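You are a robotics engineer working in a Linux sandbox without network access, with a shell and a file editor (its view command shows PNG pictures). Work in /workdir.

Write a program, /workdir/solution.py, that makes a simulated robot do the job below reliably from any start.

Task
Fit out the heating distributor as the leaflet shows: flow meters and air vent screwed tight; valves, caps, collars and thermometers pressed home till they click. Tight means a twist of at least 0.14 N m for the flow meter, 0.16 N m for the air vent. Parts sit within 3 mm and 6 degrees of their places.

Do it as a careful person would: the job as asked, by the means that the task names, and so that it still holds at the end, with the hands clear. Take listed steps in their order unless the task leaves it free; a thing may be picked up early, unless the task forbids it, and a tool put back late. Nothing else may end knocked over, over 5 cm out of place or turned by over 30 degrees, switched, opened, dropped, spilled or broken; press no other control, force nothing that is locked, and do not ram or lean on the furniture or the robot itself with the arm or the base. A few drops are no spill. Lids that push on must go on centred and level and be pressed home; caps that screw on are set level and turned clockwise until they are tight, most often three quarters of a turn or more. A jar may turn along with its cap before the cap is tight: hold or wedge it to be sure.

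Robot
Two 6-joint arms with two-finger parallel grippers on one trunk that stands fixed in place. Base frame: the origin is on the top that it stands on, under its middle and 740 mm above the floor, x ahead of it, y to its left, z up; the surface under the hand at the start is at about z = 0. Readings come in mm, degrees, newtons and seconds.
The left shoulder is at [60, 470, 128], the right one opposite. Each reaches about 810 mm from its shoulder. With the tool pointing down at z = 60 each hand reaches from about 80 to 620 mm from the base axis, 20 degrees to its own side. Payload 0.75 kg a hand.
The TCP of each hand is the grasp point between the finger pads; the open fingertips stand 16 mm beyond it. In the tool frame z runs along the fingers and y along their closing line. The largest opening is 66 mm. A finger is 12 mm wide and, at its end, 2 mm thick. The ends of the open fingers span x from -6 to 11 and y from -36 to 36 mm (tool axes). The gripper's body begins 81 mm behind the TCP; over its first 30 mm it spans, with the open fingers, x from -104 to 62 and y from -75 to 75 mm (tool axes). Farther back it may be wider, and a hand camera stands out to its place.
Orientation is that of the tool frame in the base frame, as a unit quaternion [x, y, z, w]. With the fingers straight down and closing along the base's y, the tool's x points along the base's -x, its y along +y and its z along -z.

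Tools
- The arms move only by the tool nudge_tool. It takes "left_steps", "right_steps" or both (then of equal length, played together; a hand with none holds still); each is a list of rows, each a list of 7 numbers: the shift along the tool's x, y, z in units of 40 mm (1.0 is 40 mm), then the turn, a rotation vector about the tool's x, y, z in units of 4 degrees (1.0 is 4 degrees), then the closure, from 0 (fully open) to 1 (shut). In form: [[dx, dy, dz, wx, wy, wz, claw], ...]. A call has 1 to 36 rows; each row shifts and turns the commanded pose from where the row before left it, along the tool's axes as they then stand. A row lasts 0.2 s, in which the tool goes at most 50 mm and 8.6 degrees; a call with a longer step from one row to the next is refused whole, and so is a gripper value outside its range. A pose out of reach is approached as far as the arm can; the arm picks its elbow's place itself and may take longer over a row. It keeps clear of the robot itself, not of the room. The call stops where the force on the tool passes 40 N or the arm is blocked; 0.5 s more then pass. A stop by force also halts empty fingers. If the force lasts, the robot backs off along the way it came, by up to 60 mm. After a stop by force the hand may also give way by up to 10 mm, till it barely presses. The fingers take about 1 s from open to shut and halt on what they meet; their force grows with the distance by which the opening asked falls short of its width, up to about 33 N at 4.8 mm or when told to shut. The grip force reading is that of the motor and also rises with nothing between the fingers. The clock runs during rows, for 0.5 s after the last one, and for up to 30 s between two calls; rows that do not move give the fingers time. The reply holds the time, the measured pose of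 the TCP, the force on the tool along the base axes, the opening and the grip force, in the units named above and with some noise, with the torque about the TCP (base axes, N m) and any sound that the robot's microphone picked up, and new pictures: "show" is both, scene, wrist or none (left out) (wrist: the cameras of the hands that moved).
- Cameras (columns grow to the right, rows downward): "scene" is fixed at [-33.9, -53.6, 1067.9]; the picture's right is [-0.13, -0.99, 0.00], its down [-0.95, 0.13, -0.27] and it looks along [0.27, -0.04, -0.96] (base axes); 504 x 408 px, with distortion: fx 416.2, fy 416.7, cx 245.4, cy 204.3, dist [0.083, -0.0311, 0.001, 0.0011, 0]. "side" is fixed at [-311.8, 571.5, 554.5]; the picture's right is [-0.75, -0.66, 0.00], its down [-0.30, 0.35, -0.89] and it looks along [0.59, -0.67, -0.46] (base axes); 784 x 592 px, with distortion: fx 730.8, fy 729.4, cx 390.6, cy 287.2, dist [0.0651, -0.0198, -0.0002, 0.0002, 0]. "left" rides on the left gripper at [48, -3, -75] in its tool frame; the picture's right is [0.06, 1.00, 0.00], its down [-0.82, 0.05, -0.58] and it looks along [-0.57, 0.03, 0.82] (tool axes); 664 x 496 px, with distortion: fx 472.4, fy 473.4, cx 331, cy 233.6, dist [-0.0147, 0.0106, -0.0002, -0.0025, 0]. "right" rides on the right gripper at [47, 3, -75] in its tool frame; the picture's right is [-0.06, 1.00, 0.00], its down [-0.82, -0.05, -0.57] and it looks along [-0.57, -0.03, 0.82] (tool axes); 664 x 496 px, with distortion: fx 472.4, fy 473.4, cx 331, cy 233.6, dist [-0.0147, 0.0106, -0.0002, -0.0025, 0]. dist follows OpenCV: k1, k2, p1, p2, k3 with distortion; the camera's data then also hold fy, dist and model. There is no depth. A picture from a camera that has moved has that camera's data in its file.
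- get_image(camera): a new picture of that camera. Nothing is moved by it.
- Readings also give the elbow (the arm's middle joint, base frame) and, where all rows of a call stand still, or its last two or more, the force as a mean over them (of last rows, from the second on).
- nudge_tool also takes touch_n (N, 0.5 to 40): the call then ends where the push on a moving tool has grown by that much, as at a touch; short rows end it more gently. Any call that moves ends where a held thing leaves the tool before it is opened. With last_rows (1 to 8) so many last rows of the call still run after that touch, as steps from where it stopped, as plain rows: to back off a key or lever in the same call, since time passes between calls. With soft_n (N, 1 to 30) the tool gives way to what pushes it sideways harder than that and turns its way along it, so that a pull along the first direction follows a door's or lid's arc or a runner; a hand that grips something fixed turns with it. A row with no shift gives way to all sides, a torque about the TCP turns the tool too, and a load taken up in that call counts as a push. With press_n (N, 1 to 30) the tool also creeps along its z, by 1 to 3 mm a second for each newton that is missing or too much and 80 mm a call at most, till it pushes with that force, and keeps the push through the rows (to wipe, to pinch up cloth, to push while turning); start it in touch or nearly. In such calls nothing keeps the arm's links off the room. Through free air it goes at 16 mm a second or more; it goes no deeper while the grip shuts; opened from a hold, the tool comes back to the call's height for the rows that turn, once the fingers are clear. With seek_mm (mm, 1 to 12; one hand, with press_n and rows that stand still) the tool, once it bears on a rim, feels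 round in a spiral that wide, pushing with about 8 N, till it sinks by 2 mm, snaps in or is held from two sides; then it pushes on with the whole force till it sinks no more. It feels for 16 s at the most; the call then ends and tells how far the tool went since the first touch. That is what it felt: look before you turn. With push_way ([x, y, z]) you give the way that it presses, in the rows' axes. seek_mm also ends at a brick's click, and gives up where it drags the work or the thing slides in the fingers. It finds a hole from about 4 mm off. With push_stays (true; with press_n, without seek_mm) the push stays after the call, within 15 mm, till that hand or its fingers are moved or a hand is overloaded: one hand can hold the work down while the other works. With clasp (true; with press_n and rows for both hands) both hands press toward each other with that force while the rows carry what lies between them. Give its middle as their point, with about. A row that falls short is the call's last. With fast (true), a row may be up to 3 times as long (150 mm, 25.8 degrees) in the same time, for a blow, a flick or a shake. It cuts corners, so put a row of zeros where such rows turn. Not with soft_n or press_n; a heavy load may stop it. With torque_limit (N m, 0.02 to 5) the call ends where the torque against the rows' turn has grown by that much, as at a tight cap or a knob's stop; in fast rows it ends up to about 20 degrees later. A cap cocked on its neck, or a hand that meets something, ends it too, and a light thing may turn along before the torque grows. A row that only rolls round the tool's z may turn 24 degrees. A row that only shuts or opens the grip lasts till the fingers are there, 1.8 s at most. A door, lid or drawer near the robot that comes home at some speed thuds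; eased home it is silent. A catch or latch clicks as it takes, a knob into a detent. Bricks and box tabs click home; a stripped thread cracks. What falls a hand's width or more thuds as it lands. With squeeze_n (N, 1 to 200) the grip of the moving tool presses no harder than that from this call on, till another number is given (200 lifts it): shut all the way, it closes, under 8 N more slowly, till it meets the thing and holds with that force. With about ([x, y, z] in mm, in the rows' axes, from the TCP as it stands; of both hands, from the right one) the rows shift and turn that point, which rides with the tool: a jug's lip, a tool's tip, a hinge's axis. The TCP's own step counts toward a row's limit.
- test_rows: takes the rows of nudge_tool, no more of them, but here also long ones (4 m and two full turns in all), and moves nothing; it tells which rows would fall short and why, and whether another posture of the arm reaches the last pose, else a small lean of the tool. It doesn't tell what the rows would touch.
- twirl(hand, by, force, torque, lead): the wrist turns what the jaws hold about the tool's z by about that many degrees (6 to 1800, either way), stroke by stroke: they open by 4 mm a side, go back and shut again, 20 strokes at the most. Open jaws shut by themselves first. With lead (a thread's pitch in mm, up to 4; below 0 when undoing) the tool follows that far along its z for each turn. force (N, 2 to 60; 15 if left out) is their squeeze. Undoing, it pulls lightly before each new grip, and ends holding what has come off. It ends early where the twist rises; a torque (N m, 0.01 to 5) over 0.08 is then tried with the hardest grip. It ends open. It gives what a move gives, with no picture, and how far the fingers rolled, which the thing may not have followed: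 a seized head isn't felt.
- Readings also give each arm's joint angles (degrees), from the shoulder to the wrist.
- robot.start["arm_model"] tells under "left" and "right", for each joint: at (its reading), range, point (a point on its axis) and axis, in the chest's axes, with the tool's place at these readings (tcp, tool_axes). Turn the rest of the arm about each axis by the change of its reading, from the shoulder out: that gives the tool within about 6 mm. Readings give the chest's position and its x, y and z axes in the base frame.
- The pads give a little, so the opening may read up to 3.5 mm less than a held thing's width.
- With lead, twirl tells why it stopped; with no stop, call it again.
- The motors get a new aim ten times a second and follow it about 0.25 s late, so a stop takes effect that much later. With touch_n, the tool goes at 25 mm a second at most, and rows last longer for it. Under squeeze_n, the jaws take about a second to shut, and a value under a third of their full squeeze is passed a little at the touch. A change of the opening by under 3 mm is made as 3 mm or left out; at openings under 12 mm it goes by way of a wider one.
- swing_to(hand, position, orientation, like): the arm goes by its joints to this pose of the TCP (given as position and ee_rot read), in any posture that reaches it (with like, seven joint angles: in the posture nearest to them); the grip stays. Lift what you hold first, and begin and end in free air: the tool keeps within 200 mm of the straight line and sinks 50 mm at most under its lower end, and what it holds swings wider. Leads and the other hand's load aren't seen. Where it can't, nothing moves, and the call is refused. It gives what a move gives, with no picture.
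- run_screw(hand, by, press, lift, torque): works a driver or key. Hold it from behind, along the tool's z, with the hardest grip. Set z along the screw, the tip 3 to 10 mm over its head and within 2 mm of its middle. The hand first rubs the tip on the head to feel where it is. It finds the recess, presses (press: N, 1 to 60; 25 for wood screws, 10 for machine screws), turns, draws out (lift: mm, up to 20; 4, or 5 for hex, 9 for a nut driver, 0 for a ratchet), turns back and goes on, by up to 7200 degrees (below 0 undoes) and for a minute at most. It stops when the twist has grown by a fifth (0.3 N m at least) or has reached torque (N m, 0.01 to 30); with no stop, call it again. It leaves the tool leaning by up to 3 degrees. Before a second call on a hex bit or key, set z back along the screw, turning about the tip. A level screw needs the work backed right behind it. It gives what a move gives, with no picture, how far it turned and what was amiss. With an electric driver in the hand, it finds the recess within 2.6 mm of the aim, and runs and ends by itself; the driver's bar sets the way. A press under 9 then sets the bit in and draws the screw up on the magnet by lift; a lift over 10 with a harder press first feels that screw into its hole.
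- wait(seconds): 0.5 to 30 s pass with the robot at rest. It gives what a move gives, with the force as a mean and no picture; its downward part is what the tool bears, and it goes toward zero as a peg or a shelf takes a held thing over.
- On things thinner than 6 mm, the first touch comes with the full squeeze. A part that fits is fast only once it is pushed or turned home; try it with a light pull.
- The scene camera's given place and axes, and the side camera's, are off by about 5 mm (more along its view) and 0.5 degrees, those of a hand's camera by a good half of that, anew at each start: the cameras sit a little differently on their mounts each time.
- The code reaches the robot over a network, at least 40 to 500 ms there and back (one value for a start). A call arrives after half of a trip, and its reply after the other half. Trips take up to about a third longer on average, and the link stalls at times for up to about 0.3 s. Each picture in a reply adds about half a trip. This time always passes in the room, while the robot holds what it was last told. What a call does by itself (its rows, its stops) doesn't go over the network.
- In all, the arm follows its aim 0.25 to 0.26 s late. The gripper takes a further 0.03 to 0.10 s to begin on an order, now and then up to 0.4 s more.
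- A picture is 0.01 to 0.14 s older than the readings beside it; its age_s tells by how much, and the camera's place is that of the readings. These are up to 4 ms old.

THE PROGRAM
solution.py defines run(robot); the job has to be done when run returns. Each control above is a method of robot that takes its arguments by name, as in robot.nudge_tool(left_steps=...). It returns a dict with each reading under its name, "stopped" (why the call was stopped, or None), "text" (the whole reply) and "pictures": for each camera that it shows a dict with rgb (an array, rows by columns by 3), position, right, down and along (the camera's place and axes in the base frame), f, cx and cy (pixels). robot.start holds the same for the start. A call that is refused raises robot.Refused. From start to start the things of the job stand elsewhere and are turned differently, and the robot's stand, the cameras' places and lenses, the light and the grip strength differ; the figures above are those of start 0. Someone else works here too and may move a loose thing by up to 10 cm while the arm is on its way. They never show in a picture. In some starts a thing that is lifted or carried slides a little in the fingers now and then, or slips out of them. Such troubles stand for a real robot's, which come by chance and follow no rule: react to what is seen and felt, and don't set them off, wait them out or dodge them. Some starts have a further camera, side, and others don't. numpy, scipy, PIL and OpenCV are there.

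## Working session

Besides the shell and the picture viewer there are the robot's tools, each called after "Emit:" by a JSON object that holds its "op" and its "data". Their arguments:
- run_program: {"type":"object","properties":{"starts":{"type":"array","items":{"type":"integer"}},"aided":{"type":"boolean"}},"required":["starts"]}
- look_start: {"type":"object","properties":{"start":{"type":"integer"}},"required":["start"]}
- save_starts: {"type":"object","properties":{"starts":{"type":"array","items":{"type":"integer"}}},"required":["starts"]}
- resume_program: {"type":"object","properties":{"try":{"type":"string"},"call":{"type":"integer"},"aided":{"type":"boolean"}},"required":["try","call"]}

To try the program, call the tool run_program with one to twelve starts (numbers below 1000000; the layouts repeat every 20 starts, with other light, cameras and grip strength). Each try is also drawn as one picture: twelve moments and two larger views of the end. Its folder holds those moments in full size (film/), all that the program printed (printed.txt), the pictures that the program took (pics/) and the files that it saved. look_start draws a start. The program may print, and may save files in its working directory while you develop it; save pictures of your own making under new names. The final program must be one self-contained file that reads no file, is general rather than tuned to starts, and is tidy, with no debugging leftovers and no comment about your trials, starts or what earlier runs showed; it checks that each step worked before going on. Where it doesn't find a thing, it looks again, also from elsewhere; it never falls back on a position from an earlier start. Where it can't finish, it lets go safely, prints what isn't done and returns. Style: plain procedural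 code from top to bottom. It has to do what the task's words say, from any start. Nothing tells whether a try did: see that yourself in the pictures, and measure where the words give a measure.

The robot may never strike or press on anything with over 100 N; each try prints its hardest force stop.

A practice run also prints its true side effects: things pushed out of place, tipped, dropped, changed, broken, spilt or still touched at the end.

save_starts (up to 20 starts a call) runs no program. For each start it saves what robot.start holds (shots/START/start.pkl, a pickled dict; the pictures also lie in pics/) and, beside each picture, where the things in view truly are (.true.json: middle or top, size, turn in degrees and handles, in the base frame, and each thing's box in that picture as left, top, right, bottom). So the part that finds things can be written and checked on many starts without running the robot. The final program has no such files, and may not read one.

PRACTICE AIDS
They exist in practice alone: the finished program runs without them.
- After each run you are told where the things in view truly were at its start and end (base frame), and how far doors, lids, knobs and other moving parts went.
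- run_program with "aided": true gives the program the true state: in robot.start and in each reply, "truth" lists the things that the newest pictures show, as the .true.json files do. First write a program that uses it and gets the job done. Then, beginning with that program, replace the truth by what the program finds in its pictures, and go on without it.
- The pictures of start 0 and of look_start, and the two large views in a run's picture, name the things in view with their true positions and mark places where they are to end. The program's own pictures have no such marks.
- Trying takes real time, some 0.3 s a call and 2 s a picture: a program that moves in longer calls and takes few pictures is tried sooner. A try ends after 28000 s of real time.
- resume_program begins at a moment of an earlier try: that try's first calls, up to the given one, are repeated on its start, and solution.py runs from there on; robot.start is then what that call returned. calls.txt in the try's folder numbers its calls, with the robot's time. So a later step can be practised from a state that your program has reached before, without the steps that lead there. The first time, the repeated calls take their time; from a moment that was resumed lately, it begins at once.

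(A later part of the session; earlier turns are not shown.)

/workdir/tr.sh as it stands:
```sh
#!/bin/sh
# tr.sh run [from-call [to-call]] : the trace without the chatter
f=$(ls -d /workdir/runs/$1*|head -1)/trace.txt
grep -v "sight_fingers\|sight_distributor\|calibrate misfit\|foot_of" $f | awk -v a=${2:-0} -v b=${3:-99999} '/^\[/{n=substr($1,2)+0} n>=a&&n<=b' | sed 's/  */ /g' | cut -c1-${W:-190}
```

Emit:
{"op": "run_program", "data": {"starts": [20,21,22,23,24,25,26,27,28,29,30,31], "aided": true}}

```text
start 20: the program ran to its end; ended at 2288 s after 607 calls; force stops 3, the hardest at 40 N; side effects: none; picture: runs/023_start20/film.png
truly, at the start (base frame, mm): heating distributor middle [290.0, -45.0, 47.0], turned -90.0 degrees; valve insert middle [338.0, 341.0, 21.0], turned -90.0 degrees; valve cap middle [268.0, 341.0, 18.0], turned -90.0 degrees; flow meter middle [329.0, -246.0, 19.0], turned -121.0 degrees; locking collar middle [247.0, -262.0, 10.0], turned 167.0 degrees; valve insert middle [324.0, 228.0, 16.0], turned 68.0 degrees; valve cap middle [296.0, 277.0, 18.0], turned 148.0 degrees; flow meter middle [311.0, -340.0, 16.0], turned -42.0 degrees; locking collar middle [260.0, -365.0, 10.0], turned -90.0 degrees; valve insert middle [240.0, 289.0, 16.0], turned 19.0 degrees; valve cap middle [240.0, 176.0, 18.0], turned 161.0 degrees; flow meter middle [330.0, -443.0, 37.0], turned -90.0 degrees; locking collar middle [260.0, -443.0, 10.0], turned -90.0 degrees; air vent middle [400.0, -443.0, 37.0], turned -90.0 degrees; red thermometer middle [400.0, -287.0, 23.0], turned -90.0 degrees; blue thermometer middle [407.0, 263.0, 23.0], turned -90.0 degrees
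truly, at the end (base frame, mm): heating distributor middle [289.0, -45.0, 47.0], turned -89.0 degrees; valve insert middle [250.0, -107.0, 89.0], turned -175.0 degrees; valve cap middle [248.0, 5.0, 99.0], turned -155.0 degrees; flow meter middle [328.0, 6.0, 105.0], turned 171.0 degrees; locking collar middle [329.0, -50.0, 96.0], turned 124.0 degrees; valve insert middle [248.0, 5.0, 89.0], turned 61.0 degrees; valve cap middle [249.0, -51.0, 99.0], turned 72.0 degrees; flow meter middle [330.0, -106.0, 105.0], turned -167.0 degrees; locking collar middle [330.0, -106.0, 96.0], turned -24.0 degrees; valve insert middle [249.0, -51.0, 89.0], turned 115.0 degrees; valve cap middle [250.0, -107.0, 99.0], turned 108.0 degrees; flow meter middle [329.0, -50.0, 105.0], turned -77.0 degrees; locking collar middle [328.0, 6.0, 96.0], turned -149.0 degrees; air vent middle [331.0, -162.0, 105.0], turned -8.0 degrees; red thermometer middle [327.0, 62.0, 91.0], turned -85.0 degrees; blue thermometer middle [247.0, 61.0, 92.0], turned 127.0 degrees
[88] Setback: the arm was stopped: stopped in row 6 (right hand): the held thing left the tool; the commanded pose is now the measured one
[110] Setback: no free way back
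[525] Setback: the fingers did not get the red thermometer
[607] The distributor is fitted out.
calls 607 sim 2288 wall 4339 cpu 630

start 21: the program ran to its end; ended at 2311 s after 641 calls; force stops 1, the hardest at 40 N; side effects: none; picture: runs/023_start21/film.png
truly, at the start (base frame, mm): heating distributor middle [309.0, 40.0, 47.0], turned -89.0 degrees; valve insert middle [331.0, 434.0, 21.0], turned -89.0 degrees; valve cap middle [261.0, 433.0, 18.0], turned -89.0 degrees; flow meter middle [313.0, -173.0, 16.0], turned -64.0 degrees; locking collar middle [255.0, -155.0, 10.0], turned -76.0 degrees; valve insert middle [359.0, 309.0, 16.0], turned 6.0 degrees; valve cap middle [281.0, 329.0, 18.0], turned -69.0 degrees; flow meter middle [364.0, -269.0, 16.0], turned -115.0 degrees; locking collar middle [245.0, -250.0, 10.0], turned -41.0 degrees; valve insert middle [339.0, 247.0, 16.0], turned 158.0 degrees; valve cap middle [274.0, 270.0, 18.0], turned 96.0 degrees; flow meter middle [330.0, -343.0, 37.0], turned -90.0 degrees; locking collar middle [260.0, -343.0, 10.0], turned -90.0 degrees; air vent middle [400.0, -343.0, 37.0], turned -90.0 degrees; red thermometer middle [400.0, -187.0, 23.0], turned -90.0 degrees; blue thermometer middle [402.0, 358.0, 23.0], turned -89.0 degrees
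truly, at the end (base frame, mm): heating distributor middle [311.0, 39.0, 47.0], turned -90.0 degrees; valve insert middle [271.0, -24.0, 89.0], turned 169.0 degrees; valve cap middle [271.0, -24.0, 99.0], turned -40.0 degrees; flow meter middle [351.0, 33.0, 105.0], turned 4.0 degrees; locking collar middle [351.0, -23.0, 96.0], turned -118.0 degrees; valve insert middle [271.0, 32.0, 89.0], turned -40.0 degrees; valve cap middle [271.0, 32.0, 99.0], turned -128.0 degrees; flow meter middle [351.0, -23.0, 105.0], turned -52.0 degrees; locking collar middle [351.0, 89.0, 96.0], turned 40.0 degrees; valve insert middle [271.0, 88.0, 89.0], turned 83.0 degrees; valve cap middle [271.0, 88.0, 99.0], turned 114.0 degrees; flow meter middle [351.0, 89.0, 105.0], turned 8.0 degrees; locking collar middle [351.0, 33.0, 96.0], turned -92.0 degrees; air vent middle [351.0, -79.0, 105.0], turned -24.0 degrees; red thermometer middle [350.0, 145.0, 92.0], turned -9.0 degrees; blue thermometer middle [270.0, 145.0, 91.0], turned -90.0 degrees
[88] Setback: the arm was stopped: stopped in row 27 (right hand): the held thing left the tool; the commanded pose is now the measured one
[385] Setback: the arm was stopped: stopped in row 6 (left hand): the held thing left the tool; the commanded pose is now the measured one
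[641] The distributor is fitted out.
calls 641 sim 2311 wall 4430 cpu 650

start 22: the program ran to its end; ended at 1940 s after 579 calls; force stops 0; side effects: none; picture: runs/023_start22/film.png
truly, at the start (base frame, mm): heating distributor middle [316.0, 10.0, 47.0], turned -91.0 degrees; valve insert middle [330.0, 393.0, 21.0], turned -90.0 degrees; valve cap middle [260.0, 393.0, 18.0], turned -90.0 degrees; flow meter middle [351.0, -204.0, 19.0], turned -87.0 degrees; locking collar middle [281.0, -233.0, 10.0], turned -16.0 degrees; valve insert middle [307.0, 342.0, 16.0], turned -118.0 degrees; valve cap middle [240.0, 306.0, 18.0], turned 70.0 degrees; flow meter middle [351.0, -296.0, 16.0], turned -26.0 degrees; locking collar middle [260.0, -315.0, 10.0], turned -90.0 degrees; valve insert middle [324.0, 285.0, 16.0], turned 88.0 degrees; valve cap middle [282.0, 209.0, 18.0], turned -141.0 degrees; flow meter middle [330.0, -393.0, 37.0], turned -90.0 degrees; locking collar middle [260.0, -393.0, 10.0], turned -90.0 degrees; air vent middle [400.0, -393.0, 37.0], turned -90.0 degrees; red thermometer middle [400.0, -237.0, 23.0], turned -90.0 degrees; blue thermometer middle [400.0, 315.0, 23.0], turned -90.0 degrees
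truly, at the end (base frame, mm): heating distributor middle [317.0, 11.0, 47.0], turned -89.0 degrees; valve insert middle [278.0, 5.0, 89.0], turned -127.0 degrees; valve cap middle [278.0, -51.0, 99.0], turned 140.0 degrees; flow meter middle [358.0, -50.0, 105.0], turned -46.0 degrees; locking collar middle [358.0, -50.0, 96.0], turned -42.0 degrees; valve insert middle [278.0, -51.0, 89.0], turned 133.0 degrees; valve cap middle [278.0, 5.0, 99.0], turned 17.0 degrees; flow meter middle [358.0, 6.0, 105.0], turned -175.0 degrees; locking collar middle [358.0, 6.0, 96.0], turned -28.0 degrees; valve insert middle [277.0, 61.0, 89.0], turned 72.0 degrees; valve cap middle [277.0, 61.0, 99.0], turned -122.0 degrees; flow meter middle [357.0, 61.0, 105.0], turned -81.0 degrees; locking collar middle [357.0, 61.0, 96.0], turned 51.0 degrees; air vent middle [359.0, -106.0, 105.0], turned -20.0 degrees; red thermometer middle [356.0, 118.0, 91.0], turned -85.0 degrees; blue thermometer middle [276.0, 117.0, 91.0], turned -88.0 degrees
[579] The distributor is fitted out.
calls 579 sim 1940 wall 3788 cpu 502

start 23: the program ran to its end; ended at 2099 s after 633 calls; force stops 0; side effects: none; picture: runs/023_start23/film.png
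truly, at the start (base frame, mm): heating distributor middle [301.0, -5.0, 47.0], turned -88.0 degrees; valve insert middle [334.0, 394.0, 21.0], turned -93.0 degrees; valve cap middle [265.0, 398.0, 18.0], turned -93.0 degrees; flow meter middle [234.0, -238.0, 16.0], turned 29.0 degrees; locking collar middle [281.0, -219.0, 10.0], turned -166.0 degrees; valve insert middle [368.0, 263.0, 15.0], turned 35.0 degrees; valve cap middle [261.0, 320.0, 18.0], turned -93.0 degrees; flow meter middle [352.0, -342.0, 16.0], turned 49.0 degrees; locking collar middle [255.0, -344.0, 10.0], turned 84.0 degrees; valve insert middle [319.0, 350.0, 15.0], turned 41.0 degrees; valve cap middle [252.0, 264.0, 18.0], turned 5.0 degrees; flow meter middle [330.0, -393.0, 37.0], turned -90.0 degrees; locking collar middle [260.0, -393.0, 10.0], turned -90.0 degrees; air vent middle [400.0, -393.0, 37.0], turned -90.0 degrees; red thermometer middle [400.0, -237.0, 23.0], turned -90.0 degrees; blue thermometer middle [400.0, 313.0, 23.0], turned -93.0 degrees
truly, at the end (base frame, mm): heating distributor middle [303.0, -9.0, 47.0], turned -90.0 degrees; valve insert middle [263.0, -15.0, 89.0], turned -179.0 degrees; valve cap middle [263.0, -71.0, 99.0], turned -74.0 degrees; flow meter middle [343.0, -71.0, 105.0], turned 168.0 degrees; locking collar middle [343.0, -15.0, 96.0], turned 163.0 degrees; valve insert middle [263.0, 41.0, 89.0], turned 62.0 degrees; valve cap middle [263.0, -15.0, 99.0], turned -87.0 degrees; flow meter middle [343.0, -15.0, 105.0], turned -179.0 degrees; locking collar middle [343.0, -71.0, 96.0], turned 57.0 degrees; valve insert middle [263.0, -71.0, 89.0], turned 144.0 degrees; valve cap middle [263.0, 41.0, 99.0], turned -33.0 degrees; flow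 meter middle [343.0, 41.0, 105.0], turned -65.0 degrees; locking collar middle [343.0, 41.0, 96.0], turned 42.0 degrees; air vent middle [343.0, -127.0, 105.0], turned -5.0 degrees; red thermometer middle [343.0, 97.0, 91.0], turned -78.0 degrees; blue thermometer middle [263.0, 98.0, 91.0], turned -89.0 degrees
[561] Setback: no room for the fingers beside the red thermometer
[633] The distributor is fitted out.
calls 633 sim 2099 wall 4141 cpu 560

start 24: the program ran to its end; ended at 2025 s after 565 calls; force stops 0; side effects: none; picture: runs/023_start24/film.png
truly, at the start (base frame, mm): heating distributor middle [298.0, 0.0, 47.0], turned -84.0 degrees; valve insert middle [327.0, 393.0, 21.0], turned -87.0 degrees; valve cap middle [257.0, 389.0, 18.0], turned -87.0 degrees; flow meter middle [330.0, -237.0, 37.0], turned -90.0 degrees; locking collar middle [276.0, -264.0, 10.0], turned -167.0 degrees; valve insert middle [355.0, 372.0, 16.0], turned -74.0 degrees; valve cap middle [289.0, 328.0, 18.0], turned -118.0 degrees; flow meter middle [367.0, -308.0, 16.0], turned -54.0 degrees; locking collar middle [245.0, -329.0, 10.0], turned -132.0 degrees; valve insert middle [309.0, 258.0, 15.0], turned 141.0 degrees; valve cap middle [266.0, 234.0, 18.0], turned -87.0 degrees; flow meter middle [330.0, -393.0, 37.0], turned -90.0 degrees; locking collar middle [260.0, -393.0, 10.0], turned -90.0 degrees; air vent middle [400.0, -393.0, 37.0], turned -90.0 degrees; red thermometer middle [400.0, -237.0, 23.0], turned -90.0 degrees; blue thermometer middle [402.0, 319.0, 23.0], turned -87.0 degrees
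truly, at the end (base frame, mm): heating distributor middle [298.0, -2.0, 47.0], turned -85.0 degrees; valve insert middle [258.0, -11.0, 89.0], turned -167.0 degrees; valve cap middle [263.0, -67.0, 99.0], turned 145.0 degrees; flow meter middle [338.0, -4.0, 105.0], turned -108.0 degrees; locking collar middle [343.0, -60.0, 96.0], turned -109.0 degrees; valve insert middle [263.0, -67.0, 89.0], turned -80.0 degrees; valve cap middle [258.0, -11.0, 99.0], turned -105.0 degrees; flow meter middle [343.0, -60.0, 105.0], turned 161.0 degrees; locking collar middle [338.0, -4.0, 96.0], turned -64.0 degrees; valve insert middle [253.0, 45.0, 89.0], turned 84.0 degrees; valve cap middle [253.0, 45.0, 99.0], turned -75.0 degrees; flow meter middle [333.0, 52.0, 105.0], turned -76.0 degrees; locking collar middle [333.0, 52.0, 96.0], turned 57.0 degrees; air vent middle [348.0, -116.0, 105.0], turned -21.0 degrees; red thermometer middle [328.0, 107.0, 92.0], turned -71.0 degrees; blue thermometer middle [248.0, 100.0, 92.0], turned -85.0 degrees
[565] The distributor is fitted out.
calls 565 sim 2025 wall 4157 cpu 534

start 25: the program ran to its end; ended at 2014 s after 631 calls; force stops 0; side effects: none; picture: runs/023_start25/film.png
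truly, at the start (base frame, mm): heating distributor middle [320.0, 0.0, 47.0], turned -90.0 degrees; valve insert middle [330.0, 393.0, 21.0], turned -90.0 degrees; valve cap middle [260.0, 393.0, 18.0], turned -90.0 degrees; flow meter middle [330.0, -237.0, 37.0], turned -90.0 degrees; locking collar middle [272.0, -203.0, 10.0], turned -112.0 degrees; valve insert middle [363.0, 203.0, 15.0], turned 71.0 degrees; valve cap middle [242.0, 287.0, 18.0], turned -77.0 degrees; flow meter middle [373.0, -300.0, 16.0], turned 16.0 degrees; locking collar middle [266.0, -300.0, 10.0], turned -24.0 degrees; valve insert middle [364.0, 253.0, 15.0], turned 163.0 degrees; valve cap middle [279.0, 221.0, 18.0], turned -172.0 degrees; flow meter middle [330.0, -393.0, 37.0], turned -90.0 degrees; locking collar middle [260.0, -393.0, 10.0], turned -90.0 degrees; air vent middle [400.0, -393.0, 37.0], turned -90.0 degrees; red thermometer middle [400.0, -237.0, 23.0], turned -90.0 degrees; blue thermometer middle [400.0, 315.0, 23.0], turned -90.0 degrees
truly, at the end (base frame, mm): heating distributor middle [323.0, 0.0, 47.0], turned -89.0 degrees; valve insert middle [283.0, -7.0, 89.0], turned -171.0 degrees; valve cap middle [284.0, -63.0, 99.0], turned 135.0 degrees; flow meter middle [363.0, -6.0, 105.0], turned -97.0 degrees; locking collar middle [364.0, -61.0, 96.0], turned -154.0 degrees; valve insert middle [284.0, -63.0, 89.0], turned 128.0 degrees; valve cap middle [283.0, -7.0, 99.0], turned -152.0 degrees; flow meter middle [364.0, -61.0, 105.0], turned -33.0 degrees; locking collar middle [363.0, -6.0, 96.0], turned 31.0 degrees; valve insert middle [282.0, 49.0, 89.0], turned 83.0 degrees; valve cap middle [282.0, 49.0, 99.0], turned -153.0 degrees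; flow meter middle [362.0, 50.0, 105.0], turned -83.0 degrees; locking collar middle [362.0, 50.0, 96.0], turned 51.0 degrees; air vent middle [365.0, -117.0, 105.0], turned -20.0 degrees; red thermometer middle [361.0, 106.0, 92.0], turned -84.0 degrees; blue thermometer middle [281.0, 105.0, 91.0], turned -87.0 degrees
[430] Setback: no free way
[631] The distributor is fitted out.
calls 631 sim 2014 wall 3803 cpu 431

start 26: the program ran to its end; ended at 3880 s after 1047 calls; force stops 0; side effects: none; picture: runs/023_start26/film.png
truly, at the start (base frame, mm): heating distributor middle [293.0, -49.0, 47.0], turned -89.0 degrees; valve insert middle [330.0, 335.0, 21.0], turned -89.0 degrees; valve cap middle [260.0, 333.0, 18.0], turned -89.0 degrees; flow meter middle [335.0, -324.0, 16.0], turned -58.0 degrees; locking collar middle [250.0, -265.0, 10.0], turned -13.0 degrees; valve insert middle [349.0, 280.0, 16.0], turned -23.0 degrees; valve cap middle [232.0, 255.0, 18.0], turned -92.0 degrees; flow meter middle [327.0, -367.0, 37.0], turned -90.0 degrees; locking collar middle [243.0, -336.0, 10.0], turned -115.0 degrees; valve insert middle [333.0, 148.0, 16.0], turned -171.0 degrees; valve cap middle [253.0, 200.0, 18.0], turned 142.0 degrees; flow meter middle [328.0, -445.0, 37.0], turned -90.0 degrees; locking collar middle [258.0, -445.0, 10.0], turned -90.0 degrees; air vent middle [398.0, -445.0, 37.0], turned -90.0 degrees; red thermometer middle [397.0, -289.0, 23.0], turned -90.0 degrees; blue thermometer middle [402.0, 258.0, 23.0], turned -89.0 degrees
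truly, at the end (base frame, mm): heating distributor middle [296.0, -46.0, 47.0], turned -87.0 degrees; valve insert middle [257.0, -54.0, 89.0], turned -99.0 degrees; valve cap middle [267.0, 177.0, 18.0], turned -142.0 degrees; flow meter middle [337.0, -50.0, 105.0], turned -161.0 degrees; locking collar middle [337.0, -50.0, 96.0], turned -50.0 degrees; valve insert middle [260.0, -110.0, 89.0], turned 108.0 degrees; valve cap middle [257.0, -54.0, 99.0], turned -74.0 degrees; flow meter middle [340.0, -106.0, 105.0], turned -99.0 degrees; locking collar middle [340.0, -106.0, 96.0], turned -67.0 degrees; valve insert middle [254.0, 2.0, 89.0], turned 96.0 degrees; valve cap middle [254.0, 2.0, 99.0], turned 102.0 degrees; flow meter middle [334.0, 6.0, 105.0], turned 1.0 degrees; locking collar middle [334.0, 6.0, 96.0], turned 52.0 degrees; air vent middle [343.0, -162.0, 105.0], turned -16.0 degrees; red thermometer middle [396.0, -289.0, 23.0], turned -90.0 degrees; blue thermometer middle [394.0, 257.0, 23.0], turned -89.0 degrees
[539] Setback: the cap did not go into its seat
[595] Setback: the cap did not go into its seat
[650] Setback: the cap did not go into its seat
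[705] Setback: the cap did not go into its seat
[761] Setback: the cap did not go into its seat
[817] Setback: the cap did not go into its seat
[873] Setback: the cap did not go into its seat
[930] Setback: the cap did not go into its seat
[985] Setback: the cap did not go into its seat
[1043] Setback: the cap did not go into its seat
[1043] Stopped: the cap could not be fitted
[1047] Not done: cap, red thermometer, blue thermometer
calls 1047 sim 3880 wall 7390 cpu 1086

start 27: the program ran to its end; ended at 2899 s after 717 calls; force stops 0; side effects: none; picture: runs/023_start27/film.png
truly, at the start (base frame, mm): heating distributor middle [320.0, 0.0, 47.0], turned -90.0 degrees; valve insert middle [330.0, 393.0, 21.0], turned -90.0 degrees; valve cap middle [260.0, 393.0, 18.0], turned -90.0 degrees; flow meter middle [315.0, -219.0, 16.0], turned -55.0 degrees; locking collar middle [238.0, -245.0, 10.0], turned -78.0 degrees; valve insert middle [291.0, 211.0, 16.0], turned 125.0 degrees; valve cap middle [258.0, 288.0, 18.0], turned 22.0 degrees; flow meter middle [271.0, -322.0, 16.0], turned -123.0 degrees; locking collar middle [375.0, -342.0, 10.0], turned -174.0 degrees; valve insert middle [358.0, 208.0, 16.0], turned 5.0 degrees; valve cap middle [230.0, 204.0, 18.0], turned 140.0 degrees; flow meter middle [330.0, -393.0, 37.0], turned -90.0 degrees; locking collar middle [260.0, -393.0, 10.0], turned -90.0 degrees; air vent middle [400.0, -393.0, 37.0], turned -90.0 degrees; red thermometer middle [400.0, -237.0, 23.0], turned -90.0 degrees; blue thermometer middle [400.0, 315.0, 23.0], turned -90.0 degrees
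truly, at the end (base frame, mm): heating distributor middle [322.0, -1.0, 47.0], turned -89.0 degrees; valve insert middle [282.0, -7.0, 89.0], turned -172.0 degrees; valve cap middle [282.0, -7.0, 99.0], turned -174.0 degrees; flow meter middle [363.0, -62.0, 105.0], turned 15.0 degrees; locking collar middle [363.0, -62.0, 96.0], turned -9.0 degrees; valve insert middle [281.0, 49.0, 89.0], turned 171.0 degrees; valve cap middle [281.0, 49.0, 99.0], turned 38.0 degrees; flow meter middle [361.0, 50.0, 105.0], turned -159.0 degrees; locking collar middle [362.0, -6.0, 96.0], turned 180.0 degrees; valve insert middle [283.0, -63.0, 89.0], turned 88.0 degrees; valve cap middle [283.0, -63.0, 99.0], turned 76.0 degrees; flow meter middle [362.0, -6.0, 105.0], turned -77.0 degrees; locking collar middle [361.0, 50.0, 96.0], turned 52.0 degrees; air vent middle [364.0, -118.0, 105.0], turned -15.0 degrees; red thermometer middle [361.0, 105.0, 92.0], turned -92.0 degrees; blue thermometer middle [404.0, 253.0, 62.0], turned -73.0 degrees
[284] Setback: the collar is not where it was
[474] Setback: the fingers did not get the cap
[510] Setback: the fingers did not get the cap
[548] Setback: the fingers did not get the cap
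[561] Setback: the fingers did not get the cap
[574] Setback: the fingers did not get the cap
[662] Setback: the blue thermometer is not where it was
[672] Setback: the blue thermometer is not where it was
[713] Stopped: no blue thermometer is to be found
[717] Not done: blue thermometer
calls 717 sim 2899 wall 5442 cpu 1065

start 28: the program ran to its end; ended at 3832 s after 966 calls; force stops 0; side effects: none; picture: runs/023_start28/film.png
truly, at the start (base frame, mm): heating distributor middle [300.0, -2.0, 47.0], turned -84.0 degrees; valve insert middle [329.0, 405.0, 21.0], turned -91.0 degrees; valve cap middle [259.0, 406.0, 18.0], turned -91.0 degrees; flow meter middle [303.0, -214.0, 16.0], turned -83.0 degrees; locking collar middle [282.0, -245.0, 10.0], turned 90.0 degrees; valve insert middle [370.0, 233.0, 15.0], turned 92.0 degrees; valve cap middle [250.0, 300.0, 18.0], turned 10.0 degrees; flow meter middle [330.0, -264.0, 16.0], turned -63.0 degrees; locking collar middle [260.0, -315.0, 10.0], turned -90.0 degrees; valve insert middle [354.0, 258.0, 15.0], turned -35.0 degrees; valve cap middle [256.0, 250.0, 18.0], turned -91.0 degrees; flow meter middle [330.0, -393.0, 37.0], turned -90.0 degrees; locking collar middle [260.0, -393.0, 10.0], turned -90.0 degrees; air vent middle [400.0, -393.0, 37.0], turned -90.0 degrees; red thermometer middle [400.0, -237.0, 23.0], turned -90.0 degrees; blue thermometer middle [398.0, 326.0, 23.0], turned -91.0 degrees
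truly, at the end (base frame, mm): heating distributor middle [301.0, -3.0, 47.0], turned -83.0 degrees; valve insert middle [262.0, -14.0, 89.0], turned -111.0 degrees; valve cap middle [262.0, -14.0, 99.0], turned -67.0 degrees; flow meter middle [347.0, -60.0, 105.0], turned -20.0 degrees; locking collar middle [347.0, -60.0, 96.0], turned 59.0 degrees; valve insert middle [268.0, -69.0, 89.0], turned 164.0 degrees; valve cap middle [255.0, 42.0, 99.0], turned 20.0 degrees; flow meter middle [341.0, -4.0, 105.0], turned -161.0 degrees; locking collar middle [341.0, -4.0, 96.0], turned -33.0 degrees; valve insert middle [255.0, 42.0, 89.0], turned 122.0 degrees; valve cap middle [282.0, 255.0, 18.0], turned 167.0 degrees; flow meter middle [334.0, 51.0, 105.0], turned -77.0 degrees; locking collar middle [334.0, 51.0, 96.0], turned 54.0 degrees; air vent middle [354.0, -116.0, 105.0], turned -24.0 degrees; red thermometer middle [400.0, -237.0, 23.0], turned -90.0 degrees; blue thermometer middle [397.0, 330.0, 23.0], turned -91.0 degrees
[33] Setback: the flow meter is not where it was
[368] Setback: the arm was stopped: stopped in row 6 (left hand): the held thing left the tool; the commanded pose is now the measured one
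[393] Setback: no free way
[469] Setback: the cap is not where it was
[503] Setback: the cap is not where it was
[538] Setback: the cap is not where it was
[558] Setback: the cap did not go into its seat
[615] Setback: the cap did not go into its seat
[671] Setback: the cap did not go into its seat
[728] Setback: the cap did not go into its seat
[785] Setback: the cap did not go into its seat
[842] Setback: the cap did not go into its seat
[897] Setback: the cap did not go into its seat
[907] Setback: the cap is not where it was
[962] Setback: the cap did not go into its seat
[962] Stopped: the cap could not be fitted
[966] Not done: cap, red thermometer, blue thermometer
calls 966 sim 3832 wall 7347 cpu 1261

start 29: the program ran to its end; ended at 2936 s after 709 calls; force stops 0; side effects: none; picture: runs/023_start29/film.png
truly, at the start (base frame, mm): heating distributor middle [320.0, 0.0, 47.0], turned -90.0 degrees; valve insert middle [327.0, 395.0, 21.0], turned -92.0 degrees; valve cap middle [257.0, 397.0, 18.0], turned -92.0 degrees; flow meter middle [314.0, -197.0, 19.0], turned -120.0 degrees; locking collar middle [297.0, -258.0, 10.0], turned 47.0 degrees; valve insert middle [239.0, 306.0, 16.0], turned 1.0 degrees; valve cap middle [280.0, 350.0, 18.0], turned 174.0 degrees; flow meter middle [271.0, -343.0, 16.0], turned 52.0 degrees; locking collar middle [230.0, -291.0, 10.0], turned -149.0 degrees; valve insert middle [354.0, 236.0, 16.0], turned -57.0 degrees; valve cap middle [278.0, 256.0, 18.0], turned 43.0 degrees; flow meter middle [330.0, -393.0, 37.0], turned -90.0 degrees; locking collar middle [260.0, -393.0, 10.0], turned -90.0 degrees; air vent middle [400.0, -393.0, 37.0], turned -90.0 degrees; red thermometer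 middle [400.0, -237.0, 23.0], turned -90.0 degrees; blue thermometer middle [395.0, 315.0, 23.0], turned -92.0 degrees
truly, at the end (base frame, mm): heating distributor middle [321.0, -1.0, 47.0], turned -89.0 degrees; valve insert middle [281.0, -7.0, 89.0], turned -177.0 degrees; valve cap middle [282.0, -63.0, 99.0], turned -69.0 degrees; flow meter middle [361.0, -7.0, 105.0], turned 180.0 degrees; locking collar middle [362.0, -63.0, 96.0], turned 98.0 degrees; valve insert middle [282.0, -63.0, 89.0], turned -140.0 degrees; valve cap middle [281.0, -7.0, 99.0], turned 179.0 degrees; flow meter middle [362.0, -63.0, 105.0], turned 170.0 degrees; locking collar middle [361.0, -7.0, 96.0], turned 178.0 degrees; valve insert middle [281.0, 49.0, 89.0], turned 179.0 degrees; valve cap middle [281.0, 49.0, 99.0], turned -1.0 degrees; flow meter middle [361.0, 49.0, 105.0], turned -81.0 degrees; locking collar middle [361.0, 49.0, 96.0], turned -148.0 degrees; air vent middle [362.0, -119.0, 105.0], turned -35.0 degrees; red thermometer middle [361.0, -220.0, 22.0], turned 98.0 degrees; blue thermometer middle [395.0, 315.0, 23.0], turned -92.0 degrees
[415] Setback: the collar is not where it was
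[425] Setback: the collar is not where it was
[435] Setback: the collar is not where it was
[478] Setback: the valve insert is not where it was
[642] Setback: no way to take the red thermometer
[649] Setback: no way to take the red thermometer
[656] Setback: no way to take the red thermometer
[663] Setback: no way to take the red thermometer
[670] Setback: no way to take the red thermometer
[679] Setback: the red thermometer is not where it was
[693] Setback: no free way
[699] Setback: no free way
[701] Setback: no free way
[703] Setback: no free way
[703] Stopped: the red thermometer could not be fitted
[709] Not done: red thermometer, blue thermometer
calls 709 sim 2936 wall 5518 cpu 1208

start 30: the program ran to its end; ended at 2227 s after 640 calls; force stops 1, the hardest at 55 N; side effects: none; picture: runs/023_start30/film.png
truly, at the start (base frame, mm): heating distributor middle [292.0, -3.0, 47.0], turned -87.0 degrees; valve insert middle [330.0, 393.0, 21.0], turned -90.0 degrees; valve cap middle [260.0, 393.0, 18.0], turned -90.0 degrees; flow meter middle [330.0, -237.0, 37.0], turned -90.0 degrees; locking collar middle [235.0, -213.0, 10.0], turned -155.0 degrees; valve insert middle [362.0, 278.0, 16.0], turned -58.0 degrees; valve cap middle [234.0, 316.0, 18.0], turned -126.0 degrees; flow meter middle [314.0, -332.0, 16.0], turned 8.0 degrees; locking collar middle [235.0, -316.0, 10.0], turned 118.0 degrees; valve insert middle [367.0, 227.0, 16.0], turned 72.0 degrees; valve cap middle [234.0, 216.0, 18.0], turned 125.0 degrees; flow meter middle [330.0, -393.0, 37.0], turned -90.0 degrees; locking collar middle [260.0, -393.0, 10.0], turned -90.0 degrees; air vent middle [400.0, -393.0, 37.0], turned -90.0 degrees; red thermometer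 middle [400.0, -237.0, 23.0], turned -90.0 degrees; blue thermometer middle [400.0, 315.0, 23.0], turned -90.0 degrees
truly, at the end (base frame, mm): heating distributor middle [292.0, -6.0, 47.0], turned -88.0 degrees; valve insert middle [252.0, -13.0, 89.0], turned -173.0 degrees; valve cap middle [254.0, -69.0, 99.0], turned 154.0 degrees; flow meter middle [332.0, -10.0, 105.0], turned -101.0 degrees; locking collar middle [330.0, 46.0, 96.0], turned -177.0 degrees; valve insert middle [254.0, -69.0, 89.0], turned -108.0 degrees; valve cap middle [250.0, 43.0, 99.0], turned 165.0 degrees; flow meter middle [334.0, -66.0, 105.0], turned 177.0 degrees; locking collar middle [334.0, -66.0, 96.0], turned 172.0 degrees; valve insert middle [250.0, 43.0, 89.0], turned 69.0 degrees; valve cap middle [252.0, -13.0, 99.0], turned 78.0 degrees; flow meter middle [330.0, 46.0, 105.0], turned -68.0 degrees; locking collar middle [332.0, -10.0, 96.0], turned -89.0 degrees; air vent middle [336.0, -122.0, 105.0], turned 58.0 degrees; red thermometer middle [328.0, 102.0, 91.0], turned -8.0 degrees; blue thermometer middle [248.0, 99.0, 91.0], turned -151.0 degrees
[348] Setback: the fingers did not get the collar
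[445] Setback: the arm was stopped: stopped in row 1 (left hand): the held thing left the tool; the commanded pose is now the measured one
[640] The distributor is fitted out.
calls 640 sim 2227 wall 4248 cpu 568

start 31: the program ran to its end; ended at 1997 s after 613 calls; force stops 0; side effects: none; picture: runs/023_start31/film.png
truly, at the start (base frame, mm): heating distributor middle [320.0, 0.0, 47.0], turned -90.0 degrees; valve insert middle [331.0, 398.0, 21.0], turned -85.0 degrees; valve cap middle [261.0, 392.0, 18.0], turned -85.0 degrees; flow meter middle [330.0, -237.0, 37.0], turned -90.0 degrees; locking collar middle [243.0, -220.0, 10.0], turned -134.0 degrees; valve insert middle [338.0, 321.0, 21.0], turned -85.0 degrees; valve cap middle [291.0, 303.0, 18.0], turned 40.0 degrees; flow meter middle [281.0, -310.0, 16.0], turned 123.0 degrees; locking collar middle [233.0, -311.0, 10.0], turned 118.0 degrees; valve insert middle [345.0, 243.0, 21.0], turned -85.0 degrees; valve cap middle [274.0, 206.0, 18.0], turned -10.0 degrees; flow meter middle [330.0, -393.0, 37.0], turned -90.0 degrees; locking collar middle [260.0, -393.0, 10.0], turned -90.0 degrees; air vent middle [400.0, -393.0, 37.0], turned -90.0 degrees; red thermometer middle [400.0, -237.0, 23.0], turned -90.0 degrees; blue thermometer middle [407.0, 327.0, 23.0], turned -85.0 degrees
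truly, at the end (base frame, mm): heating distributor middle [322.0, -1.0, 47.0], turned -90.0 degrees; valve insert middle [282.0, -63.0, 89.0], turned -98.0 degrees; valve cap middle [282.0, -63.0, 99.0], turned -72.0 degrees; flow meter middle [362.0, -7.0, 105.0], turned -88.0 degrees; locking collar middle [362.0, 49.0, 96.0], turned 156.0 degrees; valve insert middle [282.0, -7.0, 89.0], turned -94.0 degrees; valve cap middle [282.0, -7.0, 99.0], turned 46.0 degrees; flow meter middle [362.0, -63.0, 105.0], turned -162.0 degrees; locking collar middle [362.0, -63.0, 96.0], turned 171.0 degrees; valve insert middle [282.0, 49.0, 89.0], turned -97.0 degrees; valve cap middle [282.0, 49.0, 99.0], turned 1.0 degrees; flow meter middle [362.0, 49.0, 105.0], turned -84.0 degrees; locking collar middle [362.0, -7.0, 96.0], turned -117.0 degrees; air vent middle [363.0, -119.0, 105.0], turned 64.0 degrees; red thermometer middle [361.0, 105.0, 91.0], turned -86.0 degrees; blue thermometer middle [281.0, 105.0, 91.0], turned 131.0 degrees
[613] The distributor is fitted out.
calls 613 sim 1997 wall 3633 cpu 388
```

```bash
cd /workdir; cp -r src bak/src_023; W=170 ./tr.sh 023_start26 395 545 | grep -v "^ " | grep -v "push\|relax\|swaying\|refit distrib" | cut -c1-160 | head -90
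```

```text
[397 1359s] refit valve insert [258.5 2.7 91.6 -139.2 0.7] q 0.50 c 0.74 true valve i [254.0, 2.0, 90.0] 0
[397 1359s] sight_seated True foot 74.0
[399 1364s] come_down right q [68.0 33.0 71.0 -3.0 60.0 -0.0]
[401 1368s] * snap 
[403 1371s] ## mark 403 valve insert
[403 1371s] choose valve insert [331.6 336.5 23.4 -163.7 0.9] cost 0.5 left {'lean': 20, 'spin': 300, 'station': None, 'lift': 0, 'width': np.float64(22.9), 'ga
[405 1382s] choose valve insert [331.8 336.6 23.3 -177.7 1.0] cost 0.5 left {'lean': 20, 'spin': 300, 'station': None, 'lift': 0, 'width': np.float64(22.9), 'ga
[406 1392s] refit valve insert [332.0 336.8 22.7 -178.7 0.7] q 0.58 c 0.88 true valve i [330.0, 335.0, 21.0] 0
[410 1399s] take gap 21.9 held [7.8 0.0 19.7 -180.0 159.9]
[411 1407s] refit valve insert [263.6 -51.5 133.6 -165.8 0.7] q 0.58 c 0.72 true valve i [260.0, -53.0, 132.0] 0
[411 1407s] sight_held True [7.5 0.1 18.3 -178.3 160.4]
[416 1420s] refit valve insert [261.3 -52.6 91.2 -65.4 2.1] q 0.60 c 0.66 true valve i [257.0, -54.0, 90.0] 2
[416 1420s] is_down valve insert True foot [-0.2 1.0 74.2] rest 74 q [-70.0 42.0 60.0 4.0 59.0 -2.0] true valve i [257.0, -54.0, 90.0] 2
[419 1424s] ## mark 419 valve insert
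[422 1441s] refit valve insert [261.2 -52.9 91.4 -157.1 0.9] q 0.39 c 0.71 true valve i [257.0, -54.0, 90.0] 0
[422 1441s] sight_seated True foot 74.0
[424 1446s] come_down right q [65.0 28.0 77.0 -2.0 66.0 -1.0]
[426 1450s] * snap 
[428 1453s] ## mark 428 cap
[428 1453s] choose cap [255.6 201.1 18.6 106.2 0.1] cost 0.4 left {'lean': 15, 'spin': 330, 'station': None, 'lift': 0, 'width': np.float64(32.4), 'gap': np.flo
[430 1464s] choose cap [255.6 201.3 18.9 122.0 0.3] cost 0.4 left {'lean': 15, 'spin': 330, 'station': None, 'lift': 0, 'width': np.float64(32.4), 'gap': np.flo
[431 1475s] refit cap [255.5 201.4 18.8 122.0 0.2] q 0.54 c 0.97 true valve c [253.0, 200.0, 18.0] 0
[435 1481s] take gap 31.5 held [4.3 0.0 12.1 -179.6 165.0]
[436 1486s] refit cap [255.4 2.2 143.9 31.2 0.6] q 0.53 c 0.76 true valve c [251.0, 2.0, 143.0] 0
[436 1486s] sight_held True [3.7 -0.1 11.7 178.8 165.5]
[441 1499s] refit cap [257.7 2.7 100.6 -28.4 0.4] q 0.55 c 0.72 true valve c [254.0, 1.0, 100.0] 0
[441 1499s] is_down cap True foot [-0.0 -0.1 87.1] rest 87 q [-69.0 34.0 71.0 4.0 61.0 -0.0] true valve c [254.0, 1.0, 100.0] 0
[444 1504s] ## mark 444 cap
[445 1506s] refit cap [258.0 2.7 100.8 -59.5 0.9] q 0.51 c 0.99 true valve c [254.0, 2.0, 100.0] 0
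[445 1506s] sight_seated True foot 87.0
[447 1511s] come_down left q [-69.0 32.0 70.0 4.0 62.0 0.0]
[450 1516s] * snap 
[452 1520s] ## mark 452 cap
[452 1520s] choose cap [233.7 256.0 19.4 22.2 0.1] cost 0.5 left {'lean': 20, 'spin': 270, 'station': None, 'lift': 0, 'width': np.float64(32.4), 'gap': np.floa
[453 1524s] choose cap [233.7 256.0 19.7 16.8 0.3] cost 0.5 left {'lean': 20, 'spin': 270, 'station': None, 'lift': 0, 'width': np.float64(32.4), 'gap': np.floa
[454 1535s] refit cap [234.4 256.0 18.9 -48.2 0.2] q 0.52 c 0.96 true valve c [232.0, 255.0, 18.0] 0
[458 1547s] take gap 31.2 held [4.3 0.0 11.6 179.8 159.9]
[459 1553s] refit cap [257.5 -53.6 144.8 -172.2 1.4] q 0.48 c 0.70 true valve c [253.0, -54.0, 144.0] 2
[459 1553s] sight_held True [4.0 -0.2 12.4 -176.0 160.4]
[464 1565s] refit cap [260.8 -53.1 100.4 -147.3 0.6] q 0.59 c 0.65 true valve c [257.0, -54.0, 100.0] 1
[464 1565s] is_down cap True foot [-0.3 -0.0 86.9] rest 87 q [-70.0 41.0 60.0 3.0 59.0 -1.0] true valve c [257.0, -54.0, 100.0] 1
[467 1570s] ## mark 467 cap
[470 1586s] refit cap [261.4 -52.9 100.6 57.2 0.6] q 0.56 c 0.34 true valve c [257.0, -54.0, 100.0] 0
[470 1586s] sight_seated True foot 87.0
[472 1591s] come_down right q [65.0 23.0 83.0 -3.0 57.0 -0.0]
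[476 1598s] * snap 
[478 1601s] ## mark 478 cap
[478 1601s] choose cap [261.7 334.3 18.6 166.4 0.3] cost 1.1 left {'lean': 30, 'spin': 15, 'station': None, 'lift': 0, 'width': np.float64(32.4), 'gap': np.floa
[480 1610s] choose cap [221.0 332.2 20.2 -34.8 100.5] cost 0.9 left {'lean': 75, 'spin': 0, 'station': None, 'lift': 0, 'width': np.float64(32.4), 'gap': np.flo
[481 1620s] choose cap [220.3 332.8 20.7 -28.7 106.4] cost 1.5 left {'lean': 105, 'spin': -12, 'station': None, 'lift': 0, 'width': np.float64(32.4), 'gap': np.
[482 1632s] refit cap [220.6 332.0 20.3 -37.0 104.7] q 0.27 c 0.91 true valve c [216.0, 333.0, 22.0] 154
[486 1638s] take gap 31.5 held [5.4 0.0 8.3 -179.8 75.0]
[486 1638s] plan_laying [377.1 334.1 20.0 96.8 90.0]
[487 1645s] refit cap [375.8 330.3 62.6 96.9 92.2] q 0.21 c 0.87 true valve c [374.0, 328.0, 61.0] 174
[487 1645s] refit cap [375.8 332.6 65.0 81.2 124.1] q 0.26 c 0.91 true valve c [374.0, 328.0, 61.0] 174
[487 1645s] sight_held False [5.4 0.0 8.3 -179.8 75.0]
[491 1654s] ## mark 491 cap
[491 1654s] choose cap [377.1 334.1 20.0 96.8 90.0] cost 2.2 left {'lean': -35, 'spin': 180, 'station': None, 'lift': 0, 'width': np.float64(32.4), 'gap': np.fl
[492 1661s] choose cap [377.0 328.0 19.8 157.6 0.4] cost 1.0 left {'lean': 30, 'spin': 285, 'station': None, 'lift': 0, 'width': np.float64(32.4), 'gap': np.flo
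[493 1671s] refit cap [376.0 328.7 20.9 160.4 0.6] q 0.41 c 0.99 true valve c [374.0, 327.0, 18.0] 180
[497 1677s] take gap 30.9 held [5.0 0.0 9.3 -179.7 150.1]
[499 1688s] refit cap [263.5 -110.0 143.8 -68.2 3.0] q 0.45 c 0.74 true valve c [258.0, -109.0, 143.0] 180
[499 1688s] refit cap [263.5 -110.0 143.8 -69.4 3.0] q 0.45 c 0.76 true valve c [258.0, -109.0, 143.0] 180
[499 1688s] sight_held True [4.6 -0.1 11.1 -179.2 147.3]
[505 1714s] refit cap [260.6 -112.7 120.8 91.5 0.9] q 0.43 c 0.67 true valve c [256.0, -112.0, 120.0] 177
[505 1714s] is_down cap False foot [-4.2 -3.0 107.3] rest 87 q [-73.0 44.0 56.0 6.0 47.0 -6.0] true valve c [256.0, -112.0, 120.0] 177
[508 1719s] refit cap [262.6 -110.3 146.3 74.9 0.5] q 0.43 c 0.69 true valve c [258.0, -110.0, 145.0] 177
[508 1719s] refit cap [262.6 -110.3 146.3 72.4 0.5] q 0.43 c 0.70 true valve c [258.0, -110.0, 145.0] 177
[508 1719s] sight_held True [4.6 -0.1 10.8 -179.3 147.5]
[514 1745s] refit cap [264.2 -110.8 120.8 120.0 0.5] q 0.43 c 0.69 true valve c [259.0, -110.0, 120.0] 177
[514 1745s] is_down cap False foot [-0.4 -1.5 107.3] rest 87 q [-73.0 44.0 56.0 7.0 47.0 -6.0] true valve c [259.0, -110.0, 120.0] 177
[517 1750s] refit cap [260.8 -108.6 143.2 -49.2 0.2] q 0.44 c 0.71 true valve c [255.0, -108.0, 142.0] 178
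[517 1750s] refit cap [260.8 -108.6 143.2 -56.5 0.2] q 0.44 c 0.69 true valve c [255.0, -108.0, 142.0] 178
[517 1750s] sight_held True [4.5 -0.1 11.0 -179.1 147.1]
[523 1776s] refit cap [265.1 -111.7 121.0 92.9 0.7] q 0.42 c 0.67 true valve c [260.0, -111.0, 120.0] 177
[523 1776s] is_down cap False foot [0.0 -2.6 107.5] rest 87 q [-73.0 44.0 56.0 6.0 47.0 -5.0] true valve c [260.0, -111.0, 120.0] 177
[526 1781s] refit cap [261.5 -109.2 144.1 78.7 0.6] q 0.41 c 0.66 true valve c [256.0, -109.0, 143.0] 177
[526 1781s] refit cap [261.5 -109.2 144.1 69.2 0.6] q 0.41 c 0.70 true valve c [256.0, -109.0, 143.0] 177
[526 1781s] sight_held True [4.6 -0.1 10.7 -179.4 147.3]
[532 1807s] refit cap [264.3 -111.9 121.0 101.1 0.4] q 0.41 c 0.68 true valve c [259.0, -111.0, 120.0] 177
[532 1807s] is_down cap False foot [-0.6 -2.5 107.5] rest 87 q [-73.0 44.0 56.0 7.0 47.0 -6.0] true valve c [259.0, -111.0, 120.0] 177
[534 1810s] plan_laying [277.1 166.0 17.5 0.0 0.0]
[535 1819s] refit cap [273.6 166.4 58.7 -31.8 0.2] q 0.45 c 0.60 true valve c [271.0, 167.0, 57.0] 177
[535 1819s] sight_held True [4.6 -0.0 11.0 -179.4 146.9]
[539 1827s] advance raised Setback('the cap did not go into its seat')
[539 1827s] !! Setback: the cap did not go into its seat
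```

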